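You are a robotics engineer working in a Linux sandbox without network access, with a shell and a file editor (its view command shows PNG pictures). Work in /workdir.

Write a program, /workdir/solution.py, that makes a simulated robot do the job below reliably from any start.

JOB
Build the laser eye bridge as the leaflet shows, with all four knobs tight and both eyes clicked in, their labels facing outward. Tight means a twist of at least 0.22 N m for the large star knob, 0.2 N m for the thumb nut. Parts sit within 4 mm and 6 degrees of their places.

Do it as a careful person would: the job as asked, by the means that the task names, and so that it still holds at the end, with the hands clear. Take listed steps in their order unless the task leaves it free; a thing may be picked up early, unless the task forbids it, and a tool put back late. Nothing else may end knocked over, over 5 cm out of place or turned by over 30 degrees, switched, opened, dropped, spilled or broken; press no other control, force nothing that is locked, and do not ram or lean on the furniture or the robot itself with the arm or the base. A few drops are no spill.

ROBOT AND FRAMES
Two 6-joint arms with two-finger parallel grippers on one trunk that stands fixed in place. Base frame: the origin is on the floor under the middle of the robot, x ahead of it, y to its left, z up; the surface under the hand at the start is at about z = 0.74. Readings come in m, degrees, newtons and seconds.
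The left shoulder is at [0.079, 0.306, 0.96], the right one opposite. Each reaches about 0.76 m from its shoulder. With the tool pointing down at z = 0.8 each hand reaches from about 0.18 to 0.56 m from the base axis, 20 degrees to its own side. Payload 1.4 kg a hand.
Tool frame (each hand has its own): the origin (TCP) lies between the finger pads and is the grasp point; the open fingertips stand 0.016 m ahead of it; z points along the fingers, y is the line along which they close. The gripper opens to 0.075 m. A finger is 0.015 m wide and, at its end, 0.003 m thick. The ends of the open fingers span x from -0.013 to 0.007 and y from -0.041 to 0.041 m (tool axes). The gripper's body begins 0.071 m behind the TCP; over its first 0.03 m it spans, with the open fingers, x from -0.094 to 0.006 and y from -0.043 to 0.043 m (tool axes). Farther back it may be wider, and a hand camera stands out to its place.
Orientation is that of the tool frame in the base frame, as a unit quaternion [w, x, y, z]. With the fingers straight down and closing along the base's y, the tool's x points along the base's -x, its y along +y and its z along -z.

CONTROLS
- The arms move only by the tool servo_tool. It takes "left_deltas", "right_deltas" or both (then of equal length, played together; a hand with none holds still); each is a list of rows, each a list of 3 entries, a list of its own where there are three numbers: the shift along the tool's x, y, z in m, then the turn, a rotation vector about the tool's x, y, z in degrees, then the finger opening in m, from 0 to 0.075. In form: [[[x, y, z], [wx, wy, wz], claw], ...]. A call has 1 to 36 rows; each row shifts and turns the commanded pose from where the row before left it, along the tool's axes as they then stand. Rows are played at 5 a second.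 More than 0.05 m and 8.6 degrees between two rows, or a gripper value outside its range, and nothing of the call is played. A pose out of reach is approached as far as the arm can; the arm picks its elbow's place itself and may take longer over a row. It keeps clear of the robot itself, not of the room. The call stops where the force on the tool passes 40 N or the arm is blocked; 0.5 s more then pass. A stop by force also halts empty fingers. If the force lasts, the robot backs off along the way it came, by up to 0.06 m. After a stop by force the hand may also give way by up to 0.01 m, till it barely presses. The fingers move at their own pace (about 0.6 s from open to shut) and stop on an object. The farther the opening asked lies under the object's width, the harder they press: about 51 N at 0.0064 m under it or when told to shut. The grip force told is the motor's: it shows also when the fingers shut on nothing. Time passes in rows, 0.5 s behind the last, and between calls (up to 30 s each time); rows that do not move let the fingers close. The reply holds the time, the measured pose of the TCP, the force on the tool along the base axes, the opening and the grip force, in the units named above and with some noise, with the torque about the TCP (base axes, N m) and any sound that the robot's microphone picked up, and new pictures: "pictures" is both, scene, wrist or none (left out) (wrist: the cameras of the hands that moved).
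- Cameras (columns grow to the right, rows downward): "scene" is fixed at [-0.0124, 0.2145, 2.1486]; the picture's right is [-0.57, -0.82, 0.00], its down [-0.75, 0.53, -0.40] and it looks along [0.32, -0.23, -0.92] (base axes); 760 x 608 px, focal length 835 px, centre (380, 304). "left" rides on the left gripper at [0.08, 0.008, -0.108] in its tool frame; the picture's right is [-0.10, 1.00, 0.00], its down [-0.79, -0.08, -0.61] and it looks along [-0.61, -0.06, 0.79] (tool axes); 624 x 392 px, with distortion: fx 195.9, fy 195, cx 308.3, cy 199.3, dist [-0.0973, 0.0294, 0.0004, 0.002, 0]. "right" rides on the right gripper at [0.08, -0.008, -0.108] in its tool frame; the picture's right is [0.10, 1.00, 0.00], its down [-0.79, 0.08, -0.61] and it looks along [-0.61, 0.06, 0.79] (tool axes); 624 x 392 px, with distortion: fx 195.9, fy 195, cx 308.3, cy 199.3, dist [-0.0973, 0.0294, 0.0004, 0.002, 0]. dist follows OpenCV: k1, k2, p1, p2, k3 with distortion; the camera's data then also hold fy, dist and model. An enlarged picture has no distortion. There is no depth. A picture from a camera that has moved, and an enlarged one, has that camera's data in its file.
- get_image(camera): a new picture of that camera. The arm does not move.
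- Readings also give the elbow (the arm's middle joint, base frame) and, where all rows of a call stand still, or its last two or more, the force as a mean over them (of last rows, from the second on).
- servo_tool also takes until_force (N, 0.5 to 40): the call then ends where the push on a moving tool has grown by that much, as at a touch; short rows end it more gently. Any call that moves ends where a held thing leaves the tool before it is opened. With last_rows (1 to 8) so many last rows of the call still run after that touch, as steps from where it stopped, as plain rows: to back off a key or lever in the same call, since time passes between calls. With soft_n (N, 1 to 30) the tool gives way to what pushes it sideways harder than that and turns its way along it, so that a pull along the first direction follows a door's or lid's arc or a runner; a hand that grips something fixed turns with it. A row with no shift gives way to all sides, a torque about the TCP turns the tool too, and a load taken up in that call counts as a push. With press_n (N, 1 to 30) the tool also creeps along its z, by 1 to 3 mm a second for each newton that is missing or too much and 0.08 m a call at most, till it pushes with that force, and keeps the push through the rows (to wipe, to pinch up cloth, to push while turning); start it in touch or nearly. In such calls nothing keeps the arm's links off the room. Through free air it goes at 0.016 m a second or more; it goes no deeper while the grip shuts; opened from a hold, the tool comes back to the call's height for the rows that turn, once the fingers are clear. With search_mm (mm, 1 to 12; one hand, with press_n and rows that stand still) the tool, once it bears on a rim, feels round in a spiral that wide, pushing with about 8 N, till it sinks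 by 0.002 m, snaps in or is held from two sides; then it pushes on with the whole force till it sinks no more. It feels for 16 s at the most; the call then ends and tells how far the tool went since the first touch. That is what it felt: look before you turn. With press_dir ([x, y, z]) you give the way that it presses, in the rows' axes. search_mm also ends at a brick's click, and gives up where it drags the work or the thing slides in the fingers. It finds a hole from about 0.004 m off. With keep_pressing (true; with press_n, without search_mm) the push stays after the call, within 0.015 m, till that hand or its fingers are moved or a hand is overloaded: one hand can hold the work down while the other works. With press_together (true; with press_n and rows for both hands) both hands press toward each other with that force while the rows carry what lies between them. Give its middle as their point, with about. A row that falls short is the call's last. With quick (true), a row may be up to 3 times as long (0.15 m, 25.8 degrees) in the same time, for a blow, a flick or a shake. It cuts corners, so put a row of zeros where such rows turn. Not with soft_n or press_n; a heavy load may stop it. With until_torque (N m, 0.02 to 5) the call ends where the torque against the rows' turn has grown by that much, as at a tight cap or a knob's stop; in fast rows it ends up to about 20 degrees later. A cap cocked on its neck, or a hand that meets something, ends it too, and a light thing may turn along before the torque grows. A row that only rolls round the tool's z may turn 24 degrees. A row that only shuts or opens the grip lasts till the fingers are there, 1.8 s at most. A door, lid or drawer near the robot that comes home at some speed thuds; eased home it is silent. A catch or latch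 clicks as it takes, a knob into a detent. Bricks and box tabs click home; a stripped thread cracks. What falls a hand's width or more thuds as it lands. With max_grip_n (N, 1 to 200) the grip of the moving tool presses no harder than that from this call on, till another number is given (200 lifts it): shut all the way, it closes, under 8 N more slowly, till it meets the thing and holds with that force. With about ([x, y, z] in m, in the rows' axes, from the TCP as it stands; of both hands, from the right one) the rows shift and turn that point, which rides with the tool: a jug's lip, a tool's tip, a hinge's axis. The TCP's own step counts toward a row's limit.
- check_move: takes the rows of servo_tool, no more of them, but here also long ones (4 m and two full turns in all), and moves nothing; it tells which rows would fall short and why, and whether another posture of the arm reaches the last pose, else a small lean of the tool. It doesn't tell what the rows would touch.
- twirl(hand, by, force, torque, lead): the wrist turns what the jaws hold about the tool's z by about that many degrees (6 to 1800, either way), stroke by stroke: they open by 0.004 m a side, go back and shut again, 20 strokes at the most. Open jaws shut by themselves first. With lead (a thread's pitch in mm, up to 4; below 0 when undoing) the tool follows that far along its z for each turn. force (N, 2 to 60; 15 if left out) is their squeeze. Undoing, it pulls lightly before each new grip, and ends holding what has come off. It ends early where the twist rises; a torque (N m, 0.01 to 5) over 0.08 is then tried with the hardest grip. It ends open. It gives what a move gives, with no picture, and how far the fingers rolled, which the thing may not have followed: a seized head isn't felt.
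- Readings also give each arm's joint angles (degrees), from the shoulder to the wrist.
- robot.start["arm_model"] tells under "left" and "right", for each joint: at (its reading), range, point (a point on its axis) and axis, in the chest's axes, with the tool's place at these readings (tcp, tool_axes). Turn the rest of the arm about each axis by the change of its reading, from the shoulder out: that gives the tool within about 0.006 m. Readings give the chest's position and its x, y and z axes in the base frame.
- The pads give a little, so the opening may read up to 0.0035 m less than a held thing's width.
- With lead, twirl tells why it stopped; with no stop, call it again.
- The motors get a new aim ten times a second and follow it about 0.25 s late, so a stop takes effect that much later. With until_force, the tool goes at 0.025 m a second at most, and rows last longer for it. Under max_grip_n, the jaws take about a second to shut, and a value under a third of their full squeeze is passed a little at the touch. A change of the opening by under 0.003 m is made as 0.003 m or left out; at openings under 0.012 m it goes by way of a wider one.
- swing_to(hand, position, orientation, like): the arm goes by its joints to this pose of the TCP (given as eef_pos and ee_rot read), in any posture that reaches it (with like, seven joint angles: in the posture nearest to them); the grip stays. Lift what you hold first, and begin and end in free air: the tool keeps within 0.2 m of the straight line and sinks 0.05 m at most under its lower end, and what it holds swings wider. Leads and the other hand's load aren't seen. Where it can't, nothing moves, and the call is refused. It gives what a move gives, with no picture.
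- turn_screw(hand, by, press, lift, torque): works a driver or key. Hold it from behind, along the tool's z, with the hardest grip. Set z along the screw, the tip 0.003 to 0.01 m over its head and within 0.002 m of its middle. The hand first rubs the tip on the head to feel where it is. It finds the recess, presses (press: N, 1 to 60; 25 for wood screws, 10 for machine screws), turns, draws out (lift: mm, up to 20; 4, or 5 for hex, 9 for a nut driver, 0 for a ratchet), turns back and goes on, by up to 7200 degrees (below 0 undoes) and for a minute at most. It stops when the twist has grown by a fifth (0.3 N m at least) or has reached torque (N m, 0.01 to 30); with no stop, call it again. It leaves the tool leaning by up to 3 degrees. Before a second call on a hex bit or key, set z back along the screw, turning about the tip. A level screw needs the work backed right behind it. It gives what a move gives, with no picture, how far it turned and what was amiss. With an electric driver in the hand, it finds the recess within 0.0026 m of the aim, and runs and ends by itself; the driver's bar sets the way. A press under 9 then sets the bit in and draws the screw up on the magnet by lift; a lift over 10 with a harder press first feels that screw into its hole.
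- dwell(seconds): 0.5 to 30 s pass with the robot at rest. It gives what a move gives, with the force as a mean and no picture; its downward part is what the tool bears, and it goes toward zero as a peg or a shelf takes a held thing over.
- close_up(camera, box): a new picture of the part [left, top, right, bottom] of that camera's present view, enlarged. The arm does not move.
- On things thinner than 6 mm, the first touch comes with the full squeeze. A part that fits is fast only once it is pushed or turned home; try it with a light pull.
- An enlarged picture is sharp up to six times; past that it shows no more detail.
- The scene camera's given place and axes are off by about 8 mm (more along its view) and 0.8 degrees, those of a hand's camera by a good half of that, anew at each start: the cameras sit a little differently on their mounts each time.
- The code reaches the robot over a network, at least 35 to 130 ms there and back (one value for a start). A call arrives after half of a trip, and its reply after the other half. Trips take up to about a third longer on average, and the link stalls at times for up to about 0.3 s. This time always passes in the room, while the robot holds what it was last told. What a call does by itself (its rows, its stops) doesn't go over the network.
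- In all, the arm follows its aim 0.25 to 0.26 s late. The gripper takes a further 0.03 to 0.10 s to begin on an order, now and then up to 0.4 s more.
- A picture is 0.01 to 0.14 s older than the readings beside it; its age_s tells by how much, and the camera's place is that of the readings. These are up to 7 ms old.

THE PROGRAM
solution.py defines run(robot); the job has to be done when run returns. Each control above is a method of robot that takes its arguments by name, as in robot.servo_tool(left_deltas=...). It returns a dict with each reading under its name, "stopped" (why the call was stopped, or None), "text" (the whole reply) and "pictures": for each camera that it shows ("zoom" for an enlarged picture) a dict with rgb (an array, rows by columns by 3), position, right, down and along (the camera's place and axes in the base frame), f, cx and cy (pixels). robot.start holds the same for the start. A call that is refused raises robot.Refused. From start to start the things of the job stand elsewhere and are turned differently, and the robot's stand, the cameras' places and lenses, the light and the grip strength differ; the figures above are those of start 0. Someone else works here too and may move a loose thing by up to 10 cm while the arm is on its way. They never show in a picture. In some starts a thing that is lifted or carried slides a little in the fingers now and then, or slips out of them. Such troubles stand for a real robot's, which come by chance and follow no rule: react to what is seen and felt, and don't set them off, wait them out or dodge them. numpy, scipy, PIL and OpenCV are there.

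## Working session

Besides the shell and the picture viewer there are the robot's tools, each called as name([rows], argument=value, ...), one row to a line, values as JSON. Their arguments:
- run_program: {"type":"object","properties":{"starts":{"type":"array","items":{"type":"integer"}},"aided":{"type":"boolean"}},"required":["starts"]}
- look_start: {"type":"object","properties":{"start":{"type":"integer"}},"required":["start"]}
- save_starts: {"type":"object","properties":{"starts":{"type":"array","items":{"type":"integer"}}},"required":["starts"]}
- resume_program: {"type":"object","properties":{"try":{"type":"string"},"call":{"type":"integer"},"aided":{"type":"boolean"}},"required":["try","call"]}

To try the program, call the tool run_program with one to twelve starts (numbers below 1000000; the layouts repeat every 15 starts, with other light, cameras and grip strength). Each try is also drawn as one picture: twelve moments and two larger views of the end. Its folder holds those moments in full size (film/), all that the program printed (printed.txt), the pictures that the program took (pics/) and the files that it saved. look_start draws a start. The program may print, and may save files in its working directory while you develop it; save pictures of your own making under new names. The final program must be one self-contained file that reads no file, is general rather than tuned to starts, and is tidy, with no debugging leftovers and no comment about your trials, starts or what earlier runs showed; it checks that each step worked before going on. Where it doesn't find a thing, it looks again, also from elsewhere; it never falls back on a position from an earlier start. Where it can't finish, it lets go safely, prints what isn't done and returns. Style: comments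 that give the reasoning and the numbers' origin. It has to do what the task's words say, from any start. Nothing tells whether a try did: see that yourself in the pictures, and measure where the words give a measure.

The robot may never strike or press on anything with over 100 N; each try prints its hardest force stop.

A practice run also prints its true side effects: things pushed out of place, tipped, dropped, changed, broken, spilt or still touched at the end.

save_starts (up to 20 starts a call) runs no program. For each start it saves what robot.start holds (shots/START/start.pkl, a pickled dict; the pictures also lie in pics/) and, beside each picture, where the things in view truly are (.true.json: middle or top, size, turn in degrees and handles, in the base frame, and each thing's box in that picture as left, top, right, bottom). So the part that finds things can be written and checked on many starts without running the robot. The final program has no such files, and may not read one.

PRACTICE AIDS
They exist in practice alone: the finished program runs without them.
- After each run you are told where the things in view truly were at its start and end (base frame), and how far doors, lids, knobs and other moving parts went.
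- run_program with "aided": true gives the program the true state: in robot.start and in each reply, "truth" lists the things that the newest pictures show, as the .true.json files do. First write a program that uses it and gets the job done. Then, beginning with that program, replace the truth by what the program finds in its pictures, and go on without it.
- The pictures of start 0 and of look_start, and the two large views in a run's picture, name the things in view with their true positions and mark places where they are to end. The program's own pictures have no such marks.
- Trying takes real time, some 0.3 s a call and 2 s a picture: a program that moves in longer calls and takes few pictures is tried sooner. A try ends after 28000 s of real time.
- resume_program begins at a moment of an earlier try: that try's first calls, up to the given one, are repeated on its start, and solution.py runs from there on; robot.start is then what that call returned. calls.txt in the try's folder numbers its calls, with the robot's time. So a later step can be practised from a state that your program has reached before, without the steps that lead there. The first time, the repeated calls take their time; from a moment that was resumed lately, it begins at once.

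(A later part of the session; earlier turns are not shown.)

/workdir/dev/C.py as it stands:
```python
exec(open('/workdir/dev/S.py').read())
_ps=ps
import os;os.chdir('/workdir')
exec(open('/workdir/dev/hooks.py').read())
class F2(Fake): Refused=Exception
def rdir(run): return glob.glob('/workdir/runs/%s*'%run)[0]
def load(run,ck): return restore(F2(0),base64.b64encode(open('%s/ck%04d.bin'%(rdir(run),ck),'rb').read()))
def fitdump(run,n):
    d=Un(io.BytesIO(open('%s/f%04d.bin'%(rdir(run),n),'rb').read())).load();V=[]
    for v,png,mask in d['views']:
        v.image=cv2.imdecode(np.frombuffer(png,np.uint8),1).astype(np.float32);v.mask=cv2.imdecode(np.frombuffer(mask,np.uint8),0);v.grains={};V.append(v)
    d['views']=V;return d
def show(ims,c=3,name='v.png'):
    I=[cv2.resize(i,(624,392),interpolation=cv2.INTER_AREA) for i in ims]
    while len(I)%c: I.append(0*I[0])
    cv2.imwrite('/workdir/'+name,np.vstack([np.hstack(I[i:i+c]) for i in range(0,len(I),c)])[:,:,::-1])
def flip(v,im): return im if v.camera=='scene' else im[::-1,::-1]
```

```bash
cd /workdir && cat src/70_hand.py src/75_join.py src/80_screw.py src/90_job.py; cat dev/t22.py
```

```text
# ----------------------------------------------------------------------------------------------
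# Taking, carrying and setting down
# ----------------------------------------------------------------------------------------------

class Handling:
    def __init__(self, bench):
        self.bench = bench

    def sight(self, arm, thing, radius=0.012):
        """Measures a resting thing anew, in the arm's own reckoning. False if it is not near where it was."""
        kind, sigma = thing.kind, spread([5, 5, 2.5], [1, 1, 6])
        view = self.bench.look(arm, place(thing.T, kind.corners), radius)
        others = self.bench.around(thing.middle, 0.15, [thing])
        found = steady_fit(kind.shape, thing.T, [view], sigma, others=others)
        if found.quality < SURE:
            poses = about(thing.middle, turn(2, np.arange(-3, 4) * min(10 * DEG, 4 * MM / kind.radius))) @ thing.T
            found = max(found, locate(kind.shape, poses, [view], radius, sigma, others), key=lambda f: f.quality)
        if found.quality > FOUND:
            thing.T = found.T
        return found.quality > FOUND

    def see_held(self, arm, views=None):
        """Measures how the thing sits in the hand. It can slide along the pads and swivel between them."""
        kind, pinch = arm.held.kind, arm.tool @ frame(p=PINCH)
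        T = arm.tool @ arm.in_hand
        views = views or [self.bench.look(arm, place(T, kind.corners), 0.012)]
        others = self.bench.around(pinch[:3, 3], 0.15, [arm.held])
        found = steady_fit(kind.shape, T, views, spread([3, 1, 3], [2, 4, 2]), others=others, axes=pinch)
        if found.quality < 0.72:
            views = [self.bench.look(arm, place(T, kind.corners), 0.05)] + views
            swivels = pinch @ turn(1, np.arange(-48, 49, 6) * DEG) @ inverse(pinch)
            poses = (shift(z=-np.arange(0, kind.radius, 0.012))[:, None] @ swivels @ T).reshape(-1, 4, 4)
            fits = [steady_fit(kind.shape, guess, views, spread([8, 3, 8], 8), others=others, axes=pinch)
                    for guess in [T, arm.held.T] + seek(kind.shape, poses, views[0], 0.012, others, level=False)[:5]]
            fits = [each for each in fits if Obstacles(kind.obstacles(each.T)).distances(pinch[:3, 3]).min() < 0.012]
            found = max([found] + fits, key=lambda each: each.quality + 0.05 * (each is found))
        if found.quality < FOUND:
            raise Mishap("the %s cannot be made out in the hand" % kind.name)
        arm.in_hand = inverse(arm.tool) @ found.T

    def pick(self, thing, choice):
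        """Takes a thing. False if, seen from close by, it lies otherwise than the choice assumed."""
        arm, kind, assumed = choice.arm, thing.kind, thing.T
        grasp = inverse(assumed) @ choice.tool
        self.bench.go(arm, self.above(arm, choice.tool, choice.opening), choice.opening)
        for height in (0.012, 0):
            if not self.sight(arm, thing):
                self.bench.things.remove(thing)
                return False
            if length(place(thing.T, kind.corners) - place(assumed, kind.corners)).max() > 0.012:
                return False
            arm.line(shift(z=height) @ thing.T @ grasp)
        arm.settle(thing.T @ grasp, spread([1.8, 1.8, 1.3], 2), rounds=3)
        self.sight(arm, thing)
        arm.grip(0)
        if arm.width < 3 * MM:
            arm.grip(choice.opening)
            self.rise(arm)
            raise Mishap("the fingers shut on nothing")
        arm.held, arm.in_hand = thing, self.squeezed(thing, inverse(arm.tool) @ thing.T)
        self.rise(arm)
        self.see_held(arm)
        if place(arm.tool @ arm.in_hand, kind.middle)[2] < thing.middle[2] + 4 * MM:
            self.let_go(arm)
            self.rise(arm)
            raise Mishap("the %s has slid through the fingers" % kind.name)
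        return True

    @staticmethod
    def squeezed(thing, in_hand):
        """Where the jaws will have pushed a thing: onto the nearest of its grips."""
        grasps = (thing.kind.copies[:, None] @ thing.kind.grasps).reshape(-1, 4, 4)
        pinches = in_hand @ grasps @ frame(p=PINCH)
        best = pinches[np.argmin(length(pinches[:, :3, 3] - PINCH) + 0.02 * length(pinches[:, :3, 1] - Y))]
        align = frame(Rotation.align_vectors([Y], [best[:3, 1]])[0].as_matrix())
        return shift(y=-best[1, 3]) @ about(best[:3, 3], align) @ in_hand

    def let_go(self, arm):
        """Opens without a jolt, and at first only a little, so that the thing settles between the pads."""
        arm.relax()
        width = arm.width
        arm.grip(min(width + 3.5 * MM, OPEN))
        arm.held = None
        arm.relax()
        arm.grip(min(width + RELEASE, OPEN))

    def above(self, arm, tool, width):
        """The lowest posture straight over `tool` in which hand and load are clear of everything."""
        links = arm.true.links(shift(z=np.arange(0.01, 0.13, 0.005)) @ tool)
        links = links[:max(1, np.argmax(np.r_[room(links), -1] < -2 * DEG))]
        gaps = self.bench.obstacles().gap(*arm.balls(links, width, arm.load))
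        return links[np.argmax(np.minimum(gaps, 0.8 * BERTH) + 1e-6 * (np.arange(len(links)) >= 4))]

    def rise(self, arm):
        arm.aim = arm.links
        arm.line(arm.true.tool(self.above(arm, arm.tool, arm.width)))

    def put_down(self, arm, T):
        thing = arm.held
        self.bench.go(arm, arm.true.links(shift(z=LIFT) @ T @ inverse(arm.in_hand)))
        self.see_held(arm)
        tool = T @ inverse(arm.in_hand)
        arm.line(shift(z=5 * MM) @ tool)
        arm.settle(shift(z=5 * MM) @ tool, spread([5, 5, 1.5], [1.5, 1.5, 5]), rounds=2)
        # The table's height is known to 2 or 3 mm; the soft arm takes up the excess with a few newtons.
        arm.line(shift(z=-2.5 * MM) @ tool, 0.15, free=False)
        thing.T = thing.kind.resting(T, place(arm.tool @ arm.in_hand, thing.kind.middle))
        self.let_go(arm)
        self.rise(arm)
        if not self.sight(arm, thing):
            self.bench.things.remove(thing)
# ----------------------------------------------------------------------------------------------
# Joining a held part to the bridge
# ----------------------------------------------------------------------------------------------

HOVER = 4 * MM                  # the gap at which a part is lined up
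TOUCH = 2.5                     # newtons with which a part is slid over its seat or started on its thread
# Where that slide leads, along and across the line of sight. The part trails it by some 2 mm.
SWEEP = np.array([(0, 0), (6, 0), (-6, 0), (6, 1.2), (-6, -1.2), (0, 0)]) * MM
BITE = 8 * MM                   # how far past the rim it is then sent; on the rim that makes 1 or 2 N


class Joining(Handling):
    def see_seat(self, arm, seat, views, part):
        """The seat's pose in the arm's own reckoning, from the outlines of what is built there."""
        bench = self.bench
        nominal = bench.all_of(BASE)[0].T @ seat.local
        built = [thing for thing in bench.things if not thing.loose and thing.kind in seat.supports
                 and Obstacles(thing.kind.obstacles(thing.T)).distances(place(nominal, seat.marks)).min() < 0.025]
        axes = frame(p=place(nominal, seat.marks.mean(0) + seat.depth * UP))

        def fitted(things, guess, sigma):
            shape = Shape()
            for thing in things:
                shape.add(thing.kind.shape, inverse(nominal) @ thing.T)
            others = bench.around(nominal[:3, 3], 0.15, things + [arm.held, seat.thing]) + [(seat.kind.shape, part)]
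            return steady_fit(shape, guess, views, sigma, others=others, axes=axes)

        # The calibration is good to a millimetre or two, and knows the tilt better than any picture.
        found = fitted(built, nominal, spread(1.2, [0.05, 0.05, 0.4]))
        if found.quality < FOUND - 0.15:
            raise Mishap("the seat of the %s cannot be made out" % seat.kind.name)
        if seat.kind is STAR_KNOB:          # the post's stud has play in the bar
            stud = fitted([thing for thing in built if thing.kind is POST], found.T, spread([0.4, 0.4, 0.1], 0.05))
            found = stud if stud.quality > FOUND - 0.15 else found
        return found.T

    def views_of(self, arm, seat, part):
        """One picture of the part and its seat, and a closer one of each place where they meet."""
        nominal = self.bench.all_of(BASE)[0].T @ seat.local
        both = np.vstack([place(T, seat.kind.corners) for T in (part, nominal)])
        meetings = place(shift(z=seat.depth) @ nominal, seat.marks)
        return [self.bench.look(arm, both, 0.03)] + [self.bench.look(arm, [point], 0.022) for point in meetings]

    def measure(self, arm, seat, copy):
        """Measures part and seat in the same pictures, so that the camera's own error drops out."""
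        views = self.views_of(arm, seat, arm.tool @ arm.in_hand)
        self.see_held(arm, views)
        return self.see_seat(arm, seat, views, arm.tool @ arm.in_hand) @ copy

    def line_up(self, arm, seat, copy):
        """Brings the part to hover where a turn of the shoulder alone takes it onto its seat; returns the seat's pose."""
        mark = frame(p=seat.marks.mean(0))
        for _ in range(5):
            home = self.measure(arm, seat, copy)
            point = arm.in_hand @ mark
            touch = arm.true.links(shift(z=seat.depth) @ home @ seat.bias @ inverse(arm.in_hand))
            goal = arm.true.tool(touch - HOVER * arm.dip(point)) @ point
            error = difference(goal, arm.tool @ point)
            if np.abs(error / seat.tolerance).max() < 1.2:
                break
            if length(error[:3]) > 4 * MM or length(error[3:]) > 2 * DEG:
                arm.line(goal @ inverse(point), 0.2)
            arm.settle(goal, seat.tolerance, point)
        return home

    def height(self, arm, seat, home):
        """How far the part's marks are above home, at the most."""
        return (place(arm.tool @ arm.in_hand, seat.marks) - place(home, seat.marks))[:, 2].max()

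    def feel(self, arm, home):
        """Slides a part that bears on the rim to and fro along the line of sight, in which a picture
        tells least. True if it gets caught."""
        sight = unit((home[:3, 3] - arm.camera_pose[:3, 3]) * [1, 1, 0])
        start, stops, reached = arm.tool, SWEEP @ [sight, np.cross(UP, sight)], []
        arm.aim = arm.links
        for a, b in zip(stops, stops[1:]):
            arm.bear_down(frame(p=np.linspace(a, b, 2 + int(length(b - a) / (2 * MM)))[1:]) @ start, TOUCH)
            reached.append(place(arm.tool, arm.in_hand[:3, 3]))
        caught = length(reached[-2] - reached[-3]) < 0.3 * length(stops[-2] - stops[-3])
        arm.bear_down([arm.tool], TOUCH)
        return caught

    def enter(self, arm, seat, T):
        """Gets the part past the rim of its seat; returns the seat's pose."""
        base = self.bench.all_of(BASE)[0].T
        copy = inverse(base @ seat.local) @ T
        self.bench.go(arm, arm.true.links(seat.motions(base)[1] @ T @ inverse(arm.in_hand)))
        for _ in range(5):
            home = self.line_up(arm, seat, copy)
            way = (self.height(arm, seat, home) - seat.depth + BITE) * arm.dip(arm.in_hand)
            above = arm.links
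            arm.nudge(way, np.linspace(0, 1, 7)[1:], free=False, rest=2)
            if not seat.screwed:
                home = self.measure(arm, seat, copy)
                if self.height(arm, seat, home) < seat.depth - min(3 * MM, seat.depth / 3):
                    return home
            caught = self.feel(arm, home)
            home = self.measure(arm, seat, copy)
            # A knob sinks by less than 2 mm before it meets the thread, too little to tell by sight alone.
            if caught and self.height(arm, seat, home) < seat.depth - (0 if seat.screwed else min(3 * MM, seat.depth / 3)):
                return home
            arm.aim = arm.links
            arm.line(shift(z=2 * MM) @ arm.true.tool(above), 0.15)
        raise Mishap("the %s does not go into its seat" % seat.kind.name)

    def lower(self, arm, seat, home):
        """Takes the part the rest of the way, or a knob onto the start of its thread."""
        if seat.kind is POST:           # held lightly, it can swivel and does not wedge
            arm.grip(arm.width - 0.5 * MM)
        arm.aim = arm.links
        if seat.screwed:
            axis = place(arm.tool, arm.in_hand[:3, 3])
            arm.bear_down(about(axis, turn(2, np.linspace(0, -FIRST_TURN, 16))) @ arm.tool, TOUCH)
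            return arm.tool @ arm.in_hand
        arm.line(shift(z=-2 * MM) @ home @ inverse(arm.in_hand), 0.15, free=False, rest=2)
        return home

    def gauge(self, arm, seat, thing, home):
        """Measures a part that was let go: how high it stands over its seat, or None if it is not upright on it."""
        views = self.views_of(arm, seat, thing.T)
        others = self.bench.around(thing.middle, 0.15, [thing])
        home = self.see_seat(arm, seat, views, thing.T) @ inverse(self.bench.all_of(BASE)[0].T @ seat.local) @ home
        guesses = shift(z=np.linspace(0, seat.depth, 2 + int(seat.depth / 0.008))) @ frame(thing.T[:3, :3], home[:3, 3])
        fits = []
        for guess in sorted(guesses, key=lambda T: length(T[:3, 3] - thing.T[:3, 3])):
            fits.append(steady_fit(thing.kind.shape, guess, views, spread([1, 1, 2], [2, 2, 5]), others=others))
            if fits[-1].quality > SURE:
                break
        found = max(fits, key=lambda each: each.quality)
        if found.quality < FOUND:
            return None
        thing.T = found.T
        errors = place(found.T, seat.marks) - place(home, seat.marks)
        upright = length(errors[:, :2]).max() < 4 * MM and found.T[:3, 2] @ home[:3, 2] > np.cos(5 * DEG)
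        return errors[:, 2].max() if upright else None

    def join(self, arm, seat, T):
        thing = arm.held
        thing.T = self.lower(arm, seat, self.enter(arm, seat, T))
        self.let_go(arm)
        height = self.gauge(arm, seat, thing, T)
        self.rise(arm)
        if height is None or height > (seat.depth if seat.screwed else 2.5 * MM):
            raise Mishap("the %s does not sit in its place" % seat.kind.name)
        thing.T = frame(thing.T[:3, :3], T[:3, 3] + height * UP) if seat.screwed else T
        thing.loose, seat.thing, seat.done = False, thing, not seat.screwed
# ----------------------------------------------------------------------------------------------
# Screwing a knob down
# ----------------------------------------------------------------------------------------------

PITCH = 1.25 * MM
# A seated knob resists by 0.02 N m more with each degree. About 0.1 N m of a reading is the wrist's
# own friction, so this reading is well over the 0.22 N m that the job asks for.
TIGHT = 0.5


class Screwing(Joining):
    """The arms cannot point straight down this far out, so the leaning hand swings round the knob."""

    def wrench(self, thing):
        """The best arm, its tool pose at the start of a stroke, and the stroke: a whole number of lobes."""
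        kind, obstacles = thing.kind, Obstacles(self.bench.obstacles([thing]).rows[1:])
        upright = frame(p=thing.T[:3, 3]) @ turn(2, np.arctan2(thing.T[1, 0], thing.T[0, 0]))
        tools = (upright @ turn(2, -np.arange(0, 360, 10) * DEG))[:, None] @ kind.grasps[kind.costs == 0]
        options = []
        for arm in self.bench.arms:
            costs = strain(arm, tools, kind.widths[0] + RELEASE, shift(z=np.array([-0.008, 0.01])), obstacles, True)
            for steps in (6, 12, 18):
                worst = np.max([np.roll(costs, -step, 0) for step in range(steps + 1)], 0)
                best = np.unravel_index(worst.argmin(), worst.shape)
                options.append((worst[best] + 24 / steps, arm, tools[best], steps * 10 * DEG))
        cost, *best = min(options, key=lambda option: option[0])
        if np.isinf(cost):
            raise Mishap("no hand can turn the %s" % kind.name)
        return best

    def screw_down(self, seat):
        bench, thing = self.bench, seat.thing
        home = frame(thing.T[:3, :3], place(bench.all_of(BASE)[0].T, seat.local[:3, 3]))
        (arm, tool, stroke), flats, assumed = self.wrench(thing), thing.kind.widths[0], thing.T
        bench.go(arm, self.above(arm, tool, flats + RELEASE), flats + RELEASE)
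        height = self.gauge(arm, seat, thing, home)
        if height is None:
            seat.thing, thing.loose = None, True
            raise Mishap("the %s is not on its thread" % thing.kind.name)
        axis = thing.T[:3, 3]
        tool = frame(p=axis - assumed[:3, 3]) @ tool
        arm.line(tool)
        arm.settle(tool, spread(1, 1.5), rounds=3)

        def poses(start, end, step):
            angles = np.linspace(start, end, 2 + int(abs(end - start) / step))[1:]
            return about(axis, turn(2, -angles)) @ tool

        def angle():
            return -difference(arm.tool, about(axis, turn(2, -stroke / 2)) @ tool)[5] + stroke / 2

        tight, descent = False, PITCH * stroke / (2 * np.pi)
        for count in range(int((height + 2 * PITCH) / descent) + 2):
            # 3 mm under the knob's width, the grip is half as hard as it can be and slips before it can do harm.
            arm.grip(flats - 3 * MM)
            arm.aim = arm.links
            if arm.bear_down(poses(0, stroke, 7 * DEG), TOUCH * (count < 3), until_torque=0.12):
                tight = self.tighten(arm, stroke - angle())
            arm.relax()
            arm.grip(flats + RELEASE)
            if tight:
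                break
            sunk = min(descent, max(height, 0))
            height, axis, tool = height - sunk, axis - sunk * UP, shift(z=-sunk) @ tool
            arm.aim = arm.links
            arm.follow(arm.paced(np.vstack([arm.links, arm.true.links(poses(angle(), 0, 15 * DEG))]), 1.15))
        closing = arm.tool[:3, 1]
        thing.T = frame(p=axis) @ turn(2, np.arctan2(-closing[0], closing[1]))
        height = self.gauge(arm, seat, thing, home)
        self.rise(arm)
        thing.T = frame(thing.T[:3, :3], home[:3, 3] + (height or 0) * UP)
        if not tight or height is None or height > 1.5 * MM:
            raise Mishap("the %s is not tight yet" % thing.kind.name)
        seat.done = True

    @staticmethod
    def tighten(arm, room_left):
        """Turns on with the hardest grip, in steps of 0.08 N m at the most. True once the knob is tight."""
        arm.grip(0)
        arm.aim, start = arm.links, arm.tool
        for angle in np.arange(4 * DEG, min(room_left + 6 * DEG, 50 * DEG), 4 * DEG):
            arm.bear_down([about(place(start, PINCH), turn(2, -angle)) @ start], 0)
            if arm.twist > TIGHT:
                return True
        return False
# ----------------------------------------------------------------------------------------------
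# The job
# ----------------------------------------------------------------------------------------------

class Job:
    last_seen = None

    def __init__(self, robot):
        self.bench = Bench(robot)
        self.survey, self.hands, self.seats = Survey(self.bench), Screwing(self.bench), leaflet_steps()

    def get_ready(self):
        bench = self.bench
        for arm in bench.arms:
            arm.swing(arm.home)
        if not self.survey.find([BASE]):
            raise GiveUp("the base is nowhere to be seen")
        Calibrator(bench).run()
        self.survey.find()
        bench.unknown = []

    def holder(self):
        return next((arm for arm in self.bench.arms if arm.held), None)

    def loose(self, kind):
        return [thing for thing in self.bench.all_of(kind) if thing.loose]

    def advance(self, seat):
        """Takes one step toward filling a seat."""
        bench, arm = self.bench, self.holder()
        if seat.thing:
            self.hands.screw_down(seat)
            return
        if arm:
            index, T = Plan(bench, arm.held, seat).put(arm)
            if index:
                self.hands.put_down(arm, T)
            else:
                self.hands.join(arm, seat, T)
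            return
        if not self.loose(seat.kind):
            self.survey.find([seat.kind], self.last_seen)
        if not self.loose(seat.kind):
            raise GiveUp("the %s is nowhere to be seen" % seat.kind.name)
        choice, thing = min(((Plan(bench, thing, seat).pick(), thing) for thing in self.loose(seat.kind)),
                            key=lambda pair: pair[0].cost)
        if np.isinf(choice.cost):
            raise GiveUp("the %s is out of reach" % seat.kind.name)
        self.hands.pick(thing, choice)

    def recover(self):
        """After a mishap: notes what has left the hands, and draws them back from whatever they touch."""
        bench = self.bench
        reply = bench.robot.dwell(seconds=1)
        for arm in bench.arms:
            arm.take(reply)
            if arm.held and arm.width < 3 * MM:
                self.last_seen = place(arm.tool @ arm.in_hand, arm.held.kind.middle)
                bench.things.remove(arm.held)
                arm.held = None
            if np.abs(arm.links - arm.home).max() > 5 * DEG:
                self.hands.rise(arm)

    def build(self):
        for seat in self.seats:
            while not seat.done:
                try:
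                    self.advance(seat)
                except Mishap as mishap:
                    print("%s; trying again." % mishap)
                    seat.failures += 1
                    if seat.failures > 8:
                        raise GiveUp("the %s cannot be put in its place" % seat.kind.name)
                    self.recover()
exec(open('/workdir/dev/C.py').read())
sets=[]
for run,ck,side,src in (('030_start2',68,1,'031_start2'),('030_start2',68,0,'030_start2'),('030_start7',None,0,'030_start7')):
    ck=int(sorted(glob.glob(rdir(run)+'/ck*.bin'))[0][-8:-4])
    arm=load(run,ck).bench.arms[side]
    import ast
    try: P=[p for p in pickle.load(open(rdir(src)+'/P.pkl','rb')) if p[0]==arm.name]
    except Exception as e: print(e);continue
    c=arm.true;print(arm.name,'zero',c.zero/DEG,'root',ds(vector_of(frame(p=-arm.shoulder)@c.root)))
    sets.append((arm,P))

def jac(q):
    T=chain(q[...,None,:]+1e-5*np.vstack([np.zeros(6),np.eye(6)]))[3]
    return T[...,0,:,:],np.swapaxes(difference(T[...,1:,:,:],T[...,:1,:,:]),-1,-2)/1e-5
def model(arm,x,yaw,l,form,lim,damp):
    c=Calibration(arm.shoulder,arm.camera,x);q0=c.angles(l)-np.array([yaw,0,0,0,0,0])
    E=frame(p=-arm.shoulder)@c.root@turn(2,yaw);q=q0
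    for it in range(6 if 'imp' in form else 1):
        T,J=jac(q);e=difference(E@T,T)
        W=np.r_[1,1,1,[0.3 if 'w3' in form else 1]*3];J=J*W[:,None];e=e*W
        Jt=np.swapaxes(J,1,2);d=(Jt@np.linalg.solve(J@Jt+damp**2*np.eye(6),e[...,None]))[...,0]
        if 'ik' in form: d=q-joints_for(inverse(E)@T)
        n=np.abs(d).max(1) if 'inf' in form else length(d)
        d=d*np.minimum(1,lim/n)[:,None];q=q0+d if it==0 else 0.3*q+0.7*(q0+d)
    return frame(p=arm.shoulder)@chain(q)[3]@c.mount
for form in ('inf','inf w3','inf imp','two imp','inf ik imp'):
    def res(y,show=False):
        R=[];lim=y[0]*DEG;damp=y[1]/100
        for k,(arm,P) in enumerate(sets):
            z=y[2+31*k:2+31*(k+1)];R+=[z[:30]*3,z[30:]];L=np.array([p[1] for p in P])
            d=difference(np.array([p[2] for p in P]),model(arm,arm.true.x+z[:30],z[30]*DEG,L,form,lim,damp));R.append((d/spread(0.5,0.1)).ravel())
            if show: print('   ',np.abs(d).max(0)/spread(1,1))
        return np.concatenate(R)
    r=least_squares(res,np.r_[7,1.,np.zeros(31*len(sets))],max_nfev=15);print(form,'cost %.1f'%r.cost,r.x[:2],r.x[32::31]);res(r.x,True)
```

```bash
cd /workdir && cat src/45_blobs.py src/55_survey.py; cat dev/hooks.py dev/log.py dev/r4.py dev/lg.sh; cat dev/C.py | head -70
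```

```text
# ----------------------------------------------------------------------------------------------
# Whatever stands out from the table's colour
# ----------------------------------------------------------------------------------------------

CELL = 2 * MM
# All of the table that a hand can reach, and a margin.
GRID = np.stack(np.meshgrid(np.arange(0.17, 0.86, CELL), np.arange(-0.72, 0.72, CELL), [TABLE], indexing="ij"),
                -1)[:, :, 0]
Blob = namedtuple("Blob", "points colour")


class TableMap:
    """A view redrawn as the table seen from above; `seen` and `odd` mark its cells."""

    def __init__(self, view, hidden):
        self.view = view
        self.pixels, depth = view.project(GRID)
        sharp = view.focal[0] * 4 * MM > depth * np.sqrt(length(GRID - view.T[:3, 3]) / (view.T[2, 3] - TABLE))
        self.seen = sharp & view.shows(GRID) & ~self.covers(hidden)
        shade = np.log(cv2.GaussianBlur(view.sample(self.pixels), (0, 0), 0.8) + 8)
        # The commonest colour is the table's; light and glare shift it slowly from place to place.
        self.change = shade - np.median(shade[self.seen] if self.seen.any() else shade[0], 0)
        for _ in range(2):
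            plain = (self.seen & ~self.stands_out()).astype(np.float32)
            share = cv2.blur(plain, (61, 61))[..., None]
            self.change -= cv2.blur(self.change * plain[..., None], (61, 61)) / (share + 0.01)
        self.odd = self.seen & self.stands_out()

    def covers(self, mask):
        return self.view.sample(self.pixels, mask) > 0

    def stands_out(self):
        """Shadows keep the table's hue and take up to half of its light."""
        light = self.change.mean(2)
        less_green, hue = self.change @ [0.5, -1, 0.5], length(self.change - light[..., None])
        return (less_green > np.where(light < -0.3, 0.045, 0.07)) | (hue > 0.16) | (light > 0.3) | (light < -0.75)

    def blobs(self, known):
        """The odd patches outside the mask `known`; the smallest part covers 4 square centimetres."""
        odd = (self.odd & ~self.covers(known)).astype(np.uint8)
        odd = cv2.morphologyEx(odd, cv2.MORPH_OPEN, np.ones((2, 2), np.uint8))
        count, labels = cv2.connectedComponents(cv2.dilate(odd, np.ones((3, 3), np.uint8)))
        labels[odd == 0] = 0
        for label in np.flatnonzero(np.bincount(labels.ravel(), minlength=count)[1:] * CELL ** 2 > 1.5e-4) + 1:
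            red, green, blue = self.change[labels == label].T
            colours = np.select([blue - red > 0.3, (red - green > 0.5) & (blue - green < -0.1), red - green > 0.65],
                                ["blue", "orange", "red"], "grey")
            for colour in np.unique(colours):
                points = GRID[labels == label][colours == colour]
                if len(points) * CELL ** 2 > 1.2e-4:
                    yield Blob(points, str(colour))


# ----------------------------------------------------------------------------------------------
# Finding the things
# ----------------------------------------------------------------------------------------------

class Survey:
    def __init__(self, bench):
        self.bench = bench

    def missing(self):
        wanted = {BASE: 1, LEAFLET: 1, RACK: 1, **PARTS}
        return [kind for kind, count in wanted.items() if len(self.bench.all_of(kind)) < count]

    def viewpoints(self, near=None):
        """The scene camera, and then the hands' cameras from high over the table."""
        bench = self.bench
        if not any(arm.held for arm in bench.arms):
            for arm in bench.arms:
                bench.park(arm)
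        yield bench.scene
        stops = []
        for arm, (heading, out, tilt) in itertools.product(bench.arms, (
                (-25, 0.28, 15), (15, 0.28, 15), (-55, 0.3, 10), (-40, 0.42, 25), (0, 0.42, 25), (40, 0.3, 10))):
            heading *= arm.side * DEG
            T = frame(p=np.r_[arm.shoulder[:2], 1.] + out * level_axis(heading / DEG)) @ pointing(heading, tilt * DEG)
            stops.append((0 if near is None else length(place(T, [0, 0, 0.28]) - near), arm, arm.true.links(T)))
        for _, arm, links in sorted(stops, key=lambda stop: stop[0]):
            try:
                bench.go(arm, links)
                yield arm
            except Mishap:
                continue

    def find(self, kinds=None, near=None):
        """Looks from more and more places till none of the kinds is missing."""
        for camera in self.viewpoints(near):
            self.scan(camera, kinds)
            if not any(kinds is None or kind in kinds for kind in self.missing()):
                return True
        return False

    def scan(self, camera, kinds=None):
        """Forgets loose things that are not where they were, and puts names to unexplained patches."""
        bench = self.bench
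        wide = bench.look(camera)
        for arm in bench.arms:
            if arm.held:
                wide.paint(wide.mask, arm.held.kind.shape, arm.tool @ arm.in_hand, 4 * MM)
        table = TableMap(wide, wide.mask)
        for thing in list(bench.things):
            if thing.loose and thing.kind is not POST and self.filled(table, thing.kind, thing.T, thing) < 0.3:
                bench.things.remove(thing)
        tried = []
        while True:
            wanted = [kind for kind in self.missing() if kinds is None or kind in kinds]
            known = np.zeros_like(wide.mask)
            for thing in bench.things:
                wide.paint(known, thing.kind.shape, thing.T, 4 * MM if thing.kind in PARTS else 7 * MM)
            blobs = [blob for blob in table.blobs(known) if self.suspects(blob, wanted)
                     and not any(colour == blob.colour and length(blob.points.mean(0) - middle) < 6 * MM
                                 for middle, colour in tried)]
            if not blobs:
                return
            blob = max(blobs, key=lambda blob: len(blob.points))
            if not self.identify(camera, table, blob, self.suspects(blob, wanted)):
                tried.append((blob.points.mean(0), blob.colour))

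    def filled(self, table, kind, T, thing=None):
        """The share of a thing's silhouette that stands out from the table; 1 if little of it is in view."""
        if any(thing is not None and arm.held is thing for arm in self.bench.arms):
            return 1.
        own, others = np.zeros((2,) + table.view.mask.shape, np.uint8)
        table.view.paint(own, kind.shape, T)
        for other in self.bench.things:
            if other is not thing:
                table.view.paint(others, other.kind.shape, other.T)
        cells = table.covers(own)
        shown = cells & table.seen & ~table.covers(others)
        return table.odd[shown].mean() if shown.sum() > max(0.6 * cells.sum(), 20) else 1.

    @staticmethod
    def suspects(blob, kinds):
        """The kinds whose colour and size would make such a patch, even if half hidden or not alone."""
        area, span = len(blob.points) * CELL ** 2, length(np.ptp(blob.points, axis=0))
        return [kind for kind in kinds if kind.colour == blob.colour and span > 0.7 * kind.radius
                and (kind is LEAFLET) == (area > 0.045) and area > (0.012 if kind is BASE else 0)]

    def identify(self, camera, table, blob, kinds):
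        bench, wide = self.bench, table.view
        view = wide if kinds == [LEAFLET] else bench.look(camera, blob.points[::3], 0.02)
        pixel, offsets = wide.project(blob.points)[0].mean(0), blob.points - blob.points.mean(0)
        long_way = np.linalg.eigh(offsets.T @ offsets)[1][:, 2]
        others = bench.around(blob.points.mean(0), 0.15 + length(offsets).max())
        sigma = spread([15, 15, 2], [0.4, 0.4, 10]) if len(bench.things) else spread(15, [2, 2, 10])
        best, score = None, FOUND
        for usual in (True, False):
            for kind in kinds:
                for rest in kind.rests[:1] if usual else kind.rests[1:]:
                    middle = wide.at_height(pixel, place(rest, kind.middle)[2])
                    poses = [kind.resting(turn(2, heading) @ rest, middle)
                             for heading in self.headings(kind, rest, long_way)]
                    radius = 0.012 + abs(length(offsets).max() - kind.radius)
                    if kind is LEAFLET:
                        poses, radius = self.leaflet_poses(blob), 0.06
                    found = locate(kind.shape, poses, [view], radius, sigma, others)
                    if found.quality > score and self.plausible(kind, found, view, table):
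                        best, score = Thing(kind, found.T), found.quality
            if score > 0.8:
                break
        if best:
            bench.things.append(best)
            if best.kind is RACK:
                self.posts_in(best, camera)
        return best

    def plausible(self, kind, found, view, table):
        whole = View.__new__(View)
        whole.__dict__.update(view.__dict__, shows=lambda points: np.ones(len(points), bool))
        return (found.support > 0.4 * len(outline(kind.shape, found.T, whole).points)
                and self.filled(table, kind, found.T) > 0.45)

    @staticmethod
    def headings(kind, rest, long_way):
        """A long thing lies along its patch; a compact one may be turned any way."""
        headings = kind.headings(rest, min(12 * DEG, 6 * MM / kind.radius))
        corners = place(rest, kind.corners)[:, :2]
        sizes, axes = np.linalg.eigh(np.cov(corners.T))
        if sizes[1] > 6 * sizes[0] and kind.radius > 0.06:
            across = turn(2, headings)[:, :2, :2] @ axes[:, 0] @ long_way[:2]
            headings = headings[np.abs(across) < np.sin(12 * DEG)]
        return headings

    @staticmethod
    def leaflet_poses(blob):
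        """The board stands on the near edge of its patch and faces the robot."""
        near = blob.points[blob.points[:, 0] < blob.points[:, 0].min() + 0.07]
        foot = np.r_[near[:, 0].mean() - 0.02, near[:, 1].mean(), TABLE]
        return frame(p=foot) @ turn(2, np.arange(-120, -59, 2) * DEG)

    def posts_in(self, rack, camera):
        bench = self.bench
        for hole in RACK_HOLES:
            if POST in self.missing():
                bench.things.append(Thing(POST, rack.T @ hole))


# ---- dev hooks ----
import pickle,time,os,sys,traceback
np.set_printoptions(suppress=True,precision=2,linewidth=200)
class Dev: n=0;calls=0;t0=time.time();bench=None;simt=0;save=True
def log(*a): print('[%d c%d %.0fs]'%(Dev.simt,Dev.calls,time.time()-Dev.t0),*a,flush=True,file=LOG)
LOG=open('log.txt','a') if os.path.exists('solution.py') and os.getcwd()!='/workdir' else sys.stdout
def oops(): traceback.print_exc(file=LOG);LOG.flush();sys.stdout.write(traceback.format_exc().splitlines()[-1]+'\n')
def ps(T): return '(%s | %s)'%(' '.join('%.1f'%v for v in T[:3,3]/MM),' '.join('%.1f'%v for v in Rotation.from_matrix(T[:3,:3]).as_euler('ZYX')/DEG))
def ds(d): return '[%s | %s]'%(' '.join('%.2f'%v for v in d[:3]/MM),' '.join('%.2f'%v for v in d[3:]/DEG))
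def snap(view,items,label,others=()):
    Dev.n+=1
    im=view.image.clip(0,255).astype(np.uint8).copy()
    for k,(sh,T) in enumerate(items):
        for p in outline(sh,T,view,others,6).pixels: cv2.circle(im,tuple(np.round(p*16).astype(int).tolist()),14,((255,255,0),(0,255,255),(255,0,255))[k%3],-1,cv2.LINE_AA,4)
    if view.camera!='scene': im=im[::-1,::-1].copy()
    cv2.putText(im,'%d c%d %s'%(Dev.n,Dev.calls,label),(3,14),0,0.5,(255,255,255),1,cv2.LINE_AA)
    cv2.imwrite('d%04d.jpg'%Dev.n,im[:,:,::-1],[1,88]);return Dev.n
class Spy:
    def __init__(s,robot): s.r=robot;s.start=robot.start;s.Refused=robot.Refused
    def __getattr__(s,n):
        f=getattr(s.__dict__['r'],n)
        def g(**k):
            Dev.calls+=1;r=f(**k);Dev.simt=r.get('time_s',Dev.simt)
            if r.get('stopped'): log('STOPPED',n,r['stopped'])
            for l in r.get('text','').split('\n'):
                if 'sound' in l or 'heard' in l: log('SOUND',l)
            return r
        return g
def wrap(owner,name):
    def deco(g):
        f=getattr(owner,name) if not isinstance(owner,dict) else owner[name]
        h=lambda *a,**k:g(f,*a,**k)
        if isinstance(owner,dict): owner[name]=h
        else: setattr(owner,name,h)
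    return deco
NAMES={id(v.shape):v.name for v in list(globals().values()) if isinstance(v,Kind)}
import io,base64,zlib
KINDS={v.name:v for v in list(globals().values()) if isinstance(v,Kind)}
class Pk(pickle.Pickler):
    def persistent_id(s,o):
        if isinstance(o,Kind): return ('k',o.name)
        if isinstance(o,Spy): return ('r',0)
        if isinstance(o,np.ndarray) and o.size>20000: return ('z',o.shape,str(o.dtype))
        if isinstance(o,dict) and 'time_s' in o: return ('n',0)
        if isinstance(o,type) and o.__name__ in globals() and globals()[o.__name__] is o and o.__module__ not in('collections','scipy.spatial._qhull'): return ('c',o.__name__)
class Un(pickle.Unpickler):
    def persistent_load(s,p):
        return {'k':lambda:KINDS[p[1]],'r':lambda:Dev.spy,'s':lambda:KINDS[p[1]].shape,'z':lambda:np.zeros(p[1],p[2]),'n':lambda:None,'c':lambda:globals()[p[1]]}[p[0]]()
def checkpoint(job,label=''):
    f=io.BytesIO();Pk(f).dump((job.bench,[(s.thing,s.done) for s in job.seats],Dev.calls,Dev.n,Dev.simt));open('ck%04d.bin'%Dev.calls,'wb').write(zlib.compress(f.getvalue()));log('=== checkpoint',Dev.calls,label)
def restore(robot,b64):
    Dev.spy=Spy(robot);bench,th,Dev.calls,Dev.n,Dev.simt=Un(io.BytesIO(zlib.decompress(base64.b64decode(b64)))).load()
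    job=Job.__new__(Job);job.bench=bench;job.survey=Survey(bench);job.hands=[c for c in globals().values() if isinstance(c,type) and issubclass(c,Handling)][-1](bench);job.seats=leaflet_steps()
    for s,t in zip(job.seats,th):
        if isinstance(t,tuple): s.thing,s.done=t;continue
        s.thing=t;s.done=t is not None
        if t is not None and s.kind is not SPACER: t.T[:3,3]=(bench.all_of(BASE)[0].T@s.local)[:3,3]
        elif t is not None: t.T=bench.all_of(BASE)[0].T@s.local
    for a in bench.arms: a.reply=robot.start
    return job
STATE=None

import copy as _copy
def dump(n,views,**k):
    V=[]
    for v in views:
        w=_copy.copy(v);w.image=w.mask=w.grains=None;V.append((w,cv2.imencode('.jpg',v.image.astype(np.uint8),[1,97,cv2.IMWRITE_JPEG_SAMPLING_FACTOR,cv2.IMWRITE_JPEG_SAMPLING_FACTOR_444])[1].tobytes(),cv2.imencode('.png',v.mask)[1].tobytes()))
    class P2(Pk):
        def persistent_id(s,o):
            if isinstance(o,Shape) and id(o) in NAMES: return ('s',NAMES[id(o)])
            return None if isinstance(o,np.ndarray) else Pk.persistent_id(s,o)
    P2(open('f%04d.bin'%n,'wb')).dump(dict(views=V,**k))
Dev.v=1
@wrap(globals(),'steady_fit')
def _(f,shape,T,views,sigma,**k):
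    r=f(shape,T,views,sigma,**k)
    if Dev.v>1:
        n=[snap(v,[(shape,r.T)],'%s %.2f'%(NAMES.get(id(shape),'seat'),r.quality),k.get('others',())) for v in views]
        dump(n[0],views,shape=shape,T=T,sigma=sigma,k=k,r=r.T)
        log('    fit',NAMES.get(id(shape),'seat'),'q %.2f n %d'%(r.quality,r.support),ds(difference(r.T,T)),'pic',n[0])
    return r
@wrap(Arm,'settle')
def _(f,self,goal,tol,point=np.eye(4),**k):
    c=Dev.calls;e=difference(goal,self.tool@point);r=f(self,goal,tol,point,**k);log('   settle',ds(e),'->',ds(difference(goal,self.tool@point)),r,Dev.calls-c);return r
@wrap(Arm,'line')
def _(f,self,T,*a,**k):
    r=f(self,T,*a,**k);log('   line',k.get('free',''),'err',ds(difference(T,self.tool)),'F',self.reply[self.name+'_contact_force'],'sag',self.sag/DEG);return r
@wrap(Arm,'grip')
def _(f,self,o,**k):
    T=self.tool;f(self,o,**k)
    if Dev.v>1: log('   grip %.1f -> %.1f'%(o/MM,self.width/MM),self.reply[self.name+'_finger_force'],'moved',ds(difference(self.tool,T)))
@wrap(Bench,'go')
def _(f,self,arm,goal,*a,**k):
    t=Dev.simt;f(self,arm,goal,*a,**k)
    if Dev.v>1: log('  go',arm.name,(goal/DEG).round(),'err',(arm.links-goal)/DEG,'%.0fs'%(Dev.simt-t))
@wrap(Handling,'pick')
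def _(f,self,th,c):
    log('PICK',th.kind.name,th.middle/MM,c.arm.name,'cost %.1f tilt %.0f open %.0f'%(c.cost,np.arccos(-c.tool[2,2])/DEG,c.opening/MM),'pinch',place(inverse(th.T)@c.tool,PINCH)/MM);T=th.T
    r=f(self,th,c);log('  picked',r,'moved',ds(difference(th.T,T)),'in hand pinch',place(inverse(c.arm.in_hand),PINCH)/MM if r else '');return r
@wrap(Handling,'put_down')
def _(f,self,arm,T):
    th=arm.held;log('PUT',th.kind.name,ps(T));f(self,arm,T);log('  put',th in self.bench.things,ds(difference(th.T,T)))
@wrap(Joining,'measure')
def _(f,self,arm,seat,copy):
    h=f(self,arm,seat,copy);m=frame(p=seat.marks.mean(0));log('  measure: part-home',ds(difference(arm.tool@arm.in_hand@m,h@m)),'depth %.1f'%(seat.depth/MM),'seat-nominal',ds(difference(h@m,self.bench.all_of(BASE)[0].T@seat.local@copy@m)));return h
@wrap(Joining,'gauge')
def _(f,self,arm,seat,th,home):
    r=f(self,arm,seat,th,home);log('  gauge',seat.kind.name,r and '%.1f'%(r/MM),ds(difference(th.T,home)));return r
@wrap(Joining,'feel')
def _(f,self,arm,home):
    T=arm.tool;r=f(self,arm,home);log('  feel',r,ds(difference(arm.tool@arm.in_hand,T@arm.in_hand)),truth(arm));return r
@wrap(Arm,'bear_down')
def _(f,self,tools,force,**k):
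    r=f(self,tools,force,**k);log('   bear %.1f'%force,'err',ds(difference(self.tool,tools[-1])),'F',self.reply[self.name+'_contact_force'],'tw',self.twist,'w %.1f'%(self.width/MM),r or '');return r
@wrap(Screwing,'wrench')
def _(f,self,th):
    r=f(self,th);log('SCREW',th.kind.name,r[0].name,'tilt %.0f stroke %.0f'%(np.arccos(-r[1][2,2])/DEG,r[2]/DEG));return r
def truth(arm):
    if 'truth' not in Dev.spy.start or not arm.held: return ''
    r=Dev.spy.get_image(camera=arm.name);c=place(arm.tool@arm.in_hand,arm.held.kind.middle)
    t=min(r.get('truth',[]),key=lambda t:length(np.array(t.get('centre',[0,0,0]))-c),default=None)
    return t and 'TRUE %s %s yaw %s tilt %s'%(t['name'],t['centre'],t.get('yaw'),t.get('tilt'))
@wrap(Job,'advance')
def _(f,self,seat):
    checkpoint(self,seat.kind.name+(' held' if self.holder() else ''));return f(self,seat)
_print=print
def print(*a,**k):
    if 'file' in k: _print(*a,**k)
    else: log('PRINT',*a)
def begin(robot):
    if STATE: return restore(robot,STATE)
    Dev.spy=Spy(robot);job=Job(Dev.spy);job.get_ready()
    for t in sorted(job.bench.things,key=lambda t:t.kind.name): log(t.kind.name,t.middle/MM,ps(t.T))
    return job
def run(robot):
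    job=begin(robot);Dev.v=2
    job.seats=job.seats[:UPTO]
    try: job.build()
    except Exception: oops()
    job.seats+=leaflet_steps()[UPTO:];checkpoint(job,'end')
#!/bin/bash
# lg.sh RUN [level] [from-pattern]
f=$(ls -d /workdir/runs/$1*|head -1)/log.txt
case ${2:-0} in 0) P='fit |grip |  go |line |settle |bear |checkpoint|measure|picked True|^  [A-Z ]';; 1) P='fit |grip |  go |line |settle |^  [A-Z ]';; 2) P='fit |^  [A-Z ]';; *) P='^  [A-Z ]';; esac
sed -n "/${3:-checkpoint}/,\$p" $f | grep -Ev "$P" | sed -E 's/^\[([0-9]+) (c[0-9]+) [0-9]+s\] +/\1 \2 /; s/ +/ /g' | cut -c1-170
exec(open('/workdir/dev/S.py').read())
_ps=ps
import os;os.chdir('/workdir')
exec(open('/workdir/dev/hooks.py').read())
class F2(Fake): Refused=Exception
def rdir(run): return glob.glob('/workdir/runs/%s*'%run)[0]
def load(run,ck): return restore(F2(0),base64.b64encode(open('%s/ck%04d.bin'%(rdir(run),ck),'rb').read()))
def fitdump(run,n):
    d=Un(io.BytesIO(open('%s/f%04d.bin'%(rdir(run),n),'rb').read())).load();V=[]
    for v,png,mask in d['views']:
        v.image=cv2.imdecode(np.frombuffer(png,np.uint8),1).astype(np.float32);v.mask=cv2.imdecode(np.frombuffer(mask,np.uint8),0);v.grains={};V.append(v)
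    d['views']=V;return d
def show(ims,c=3,name='v.png'):
    I=[cv2.resize(i,(624,392),interpolation=cv2.INTER_AREA) for i in ims]
    while len(I)%c: I.append(0*I[0])
    cv2.imwrite('/workdir/'+name,np.vstack([np.hstack(I[i:i+c]) for i in range(0,len(I),c)])[:,:,::-1])
def flip(v,im): return im if v.camera=='scene' else im[::-1,::-1]
```

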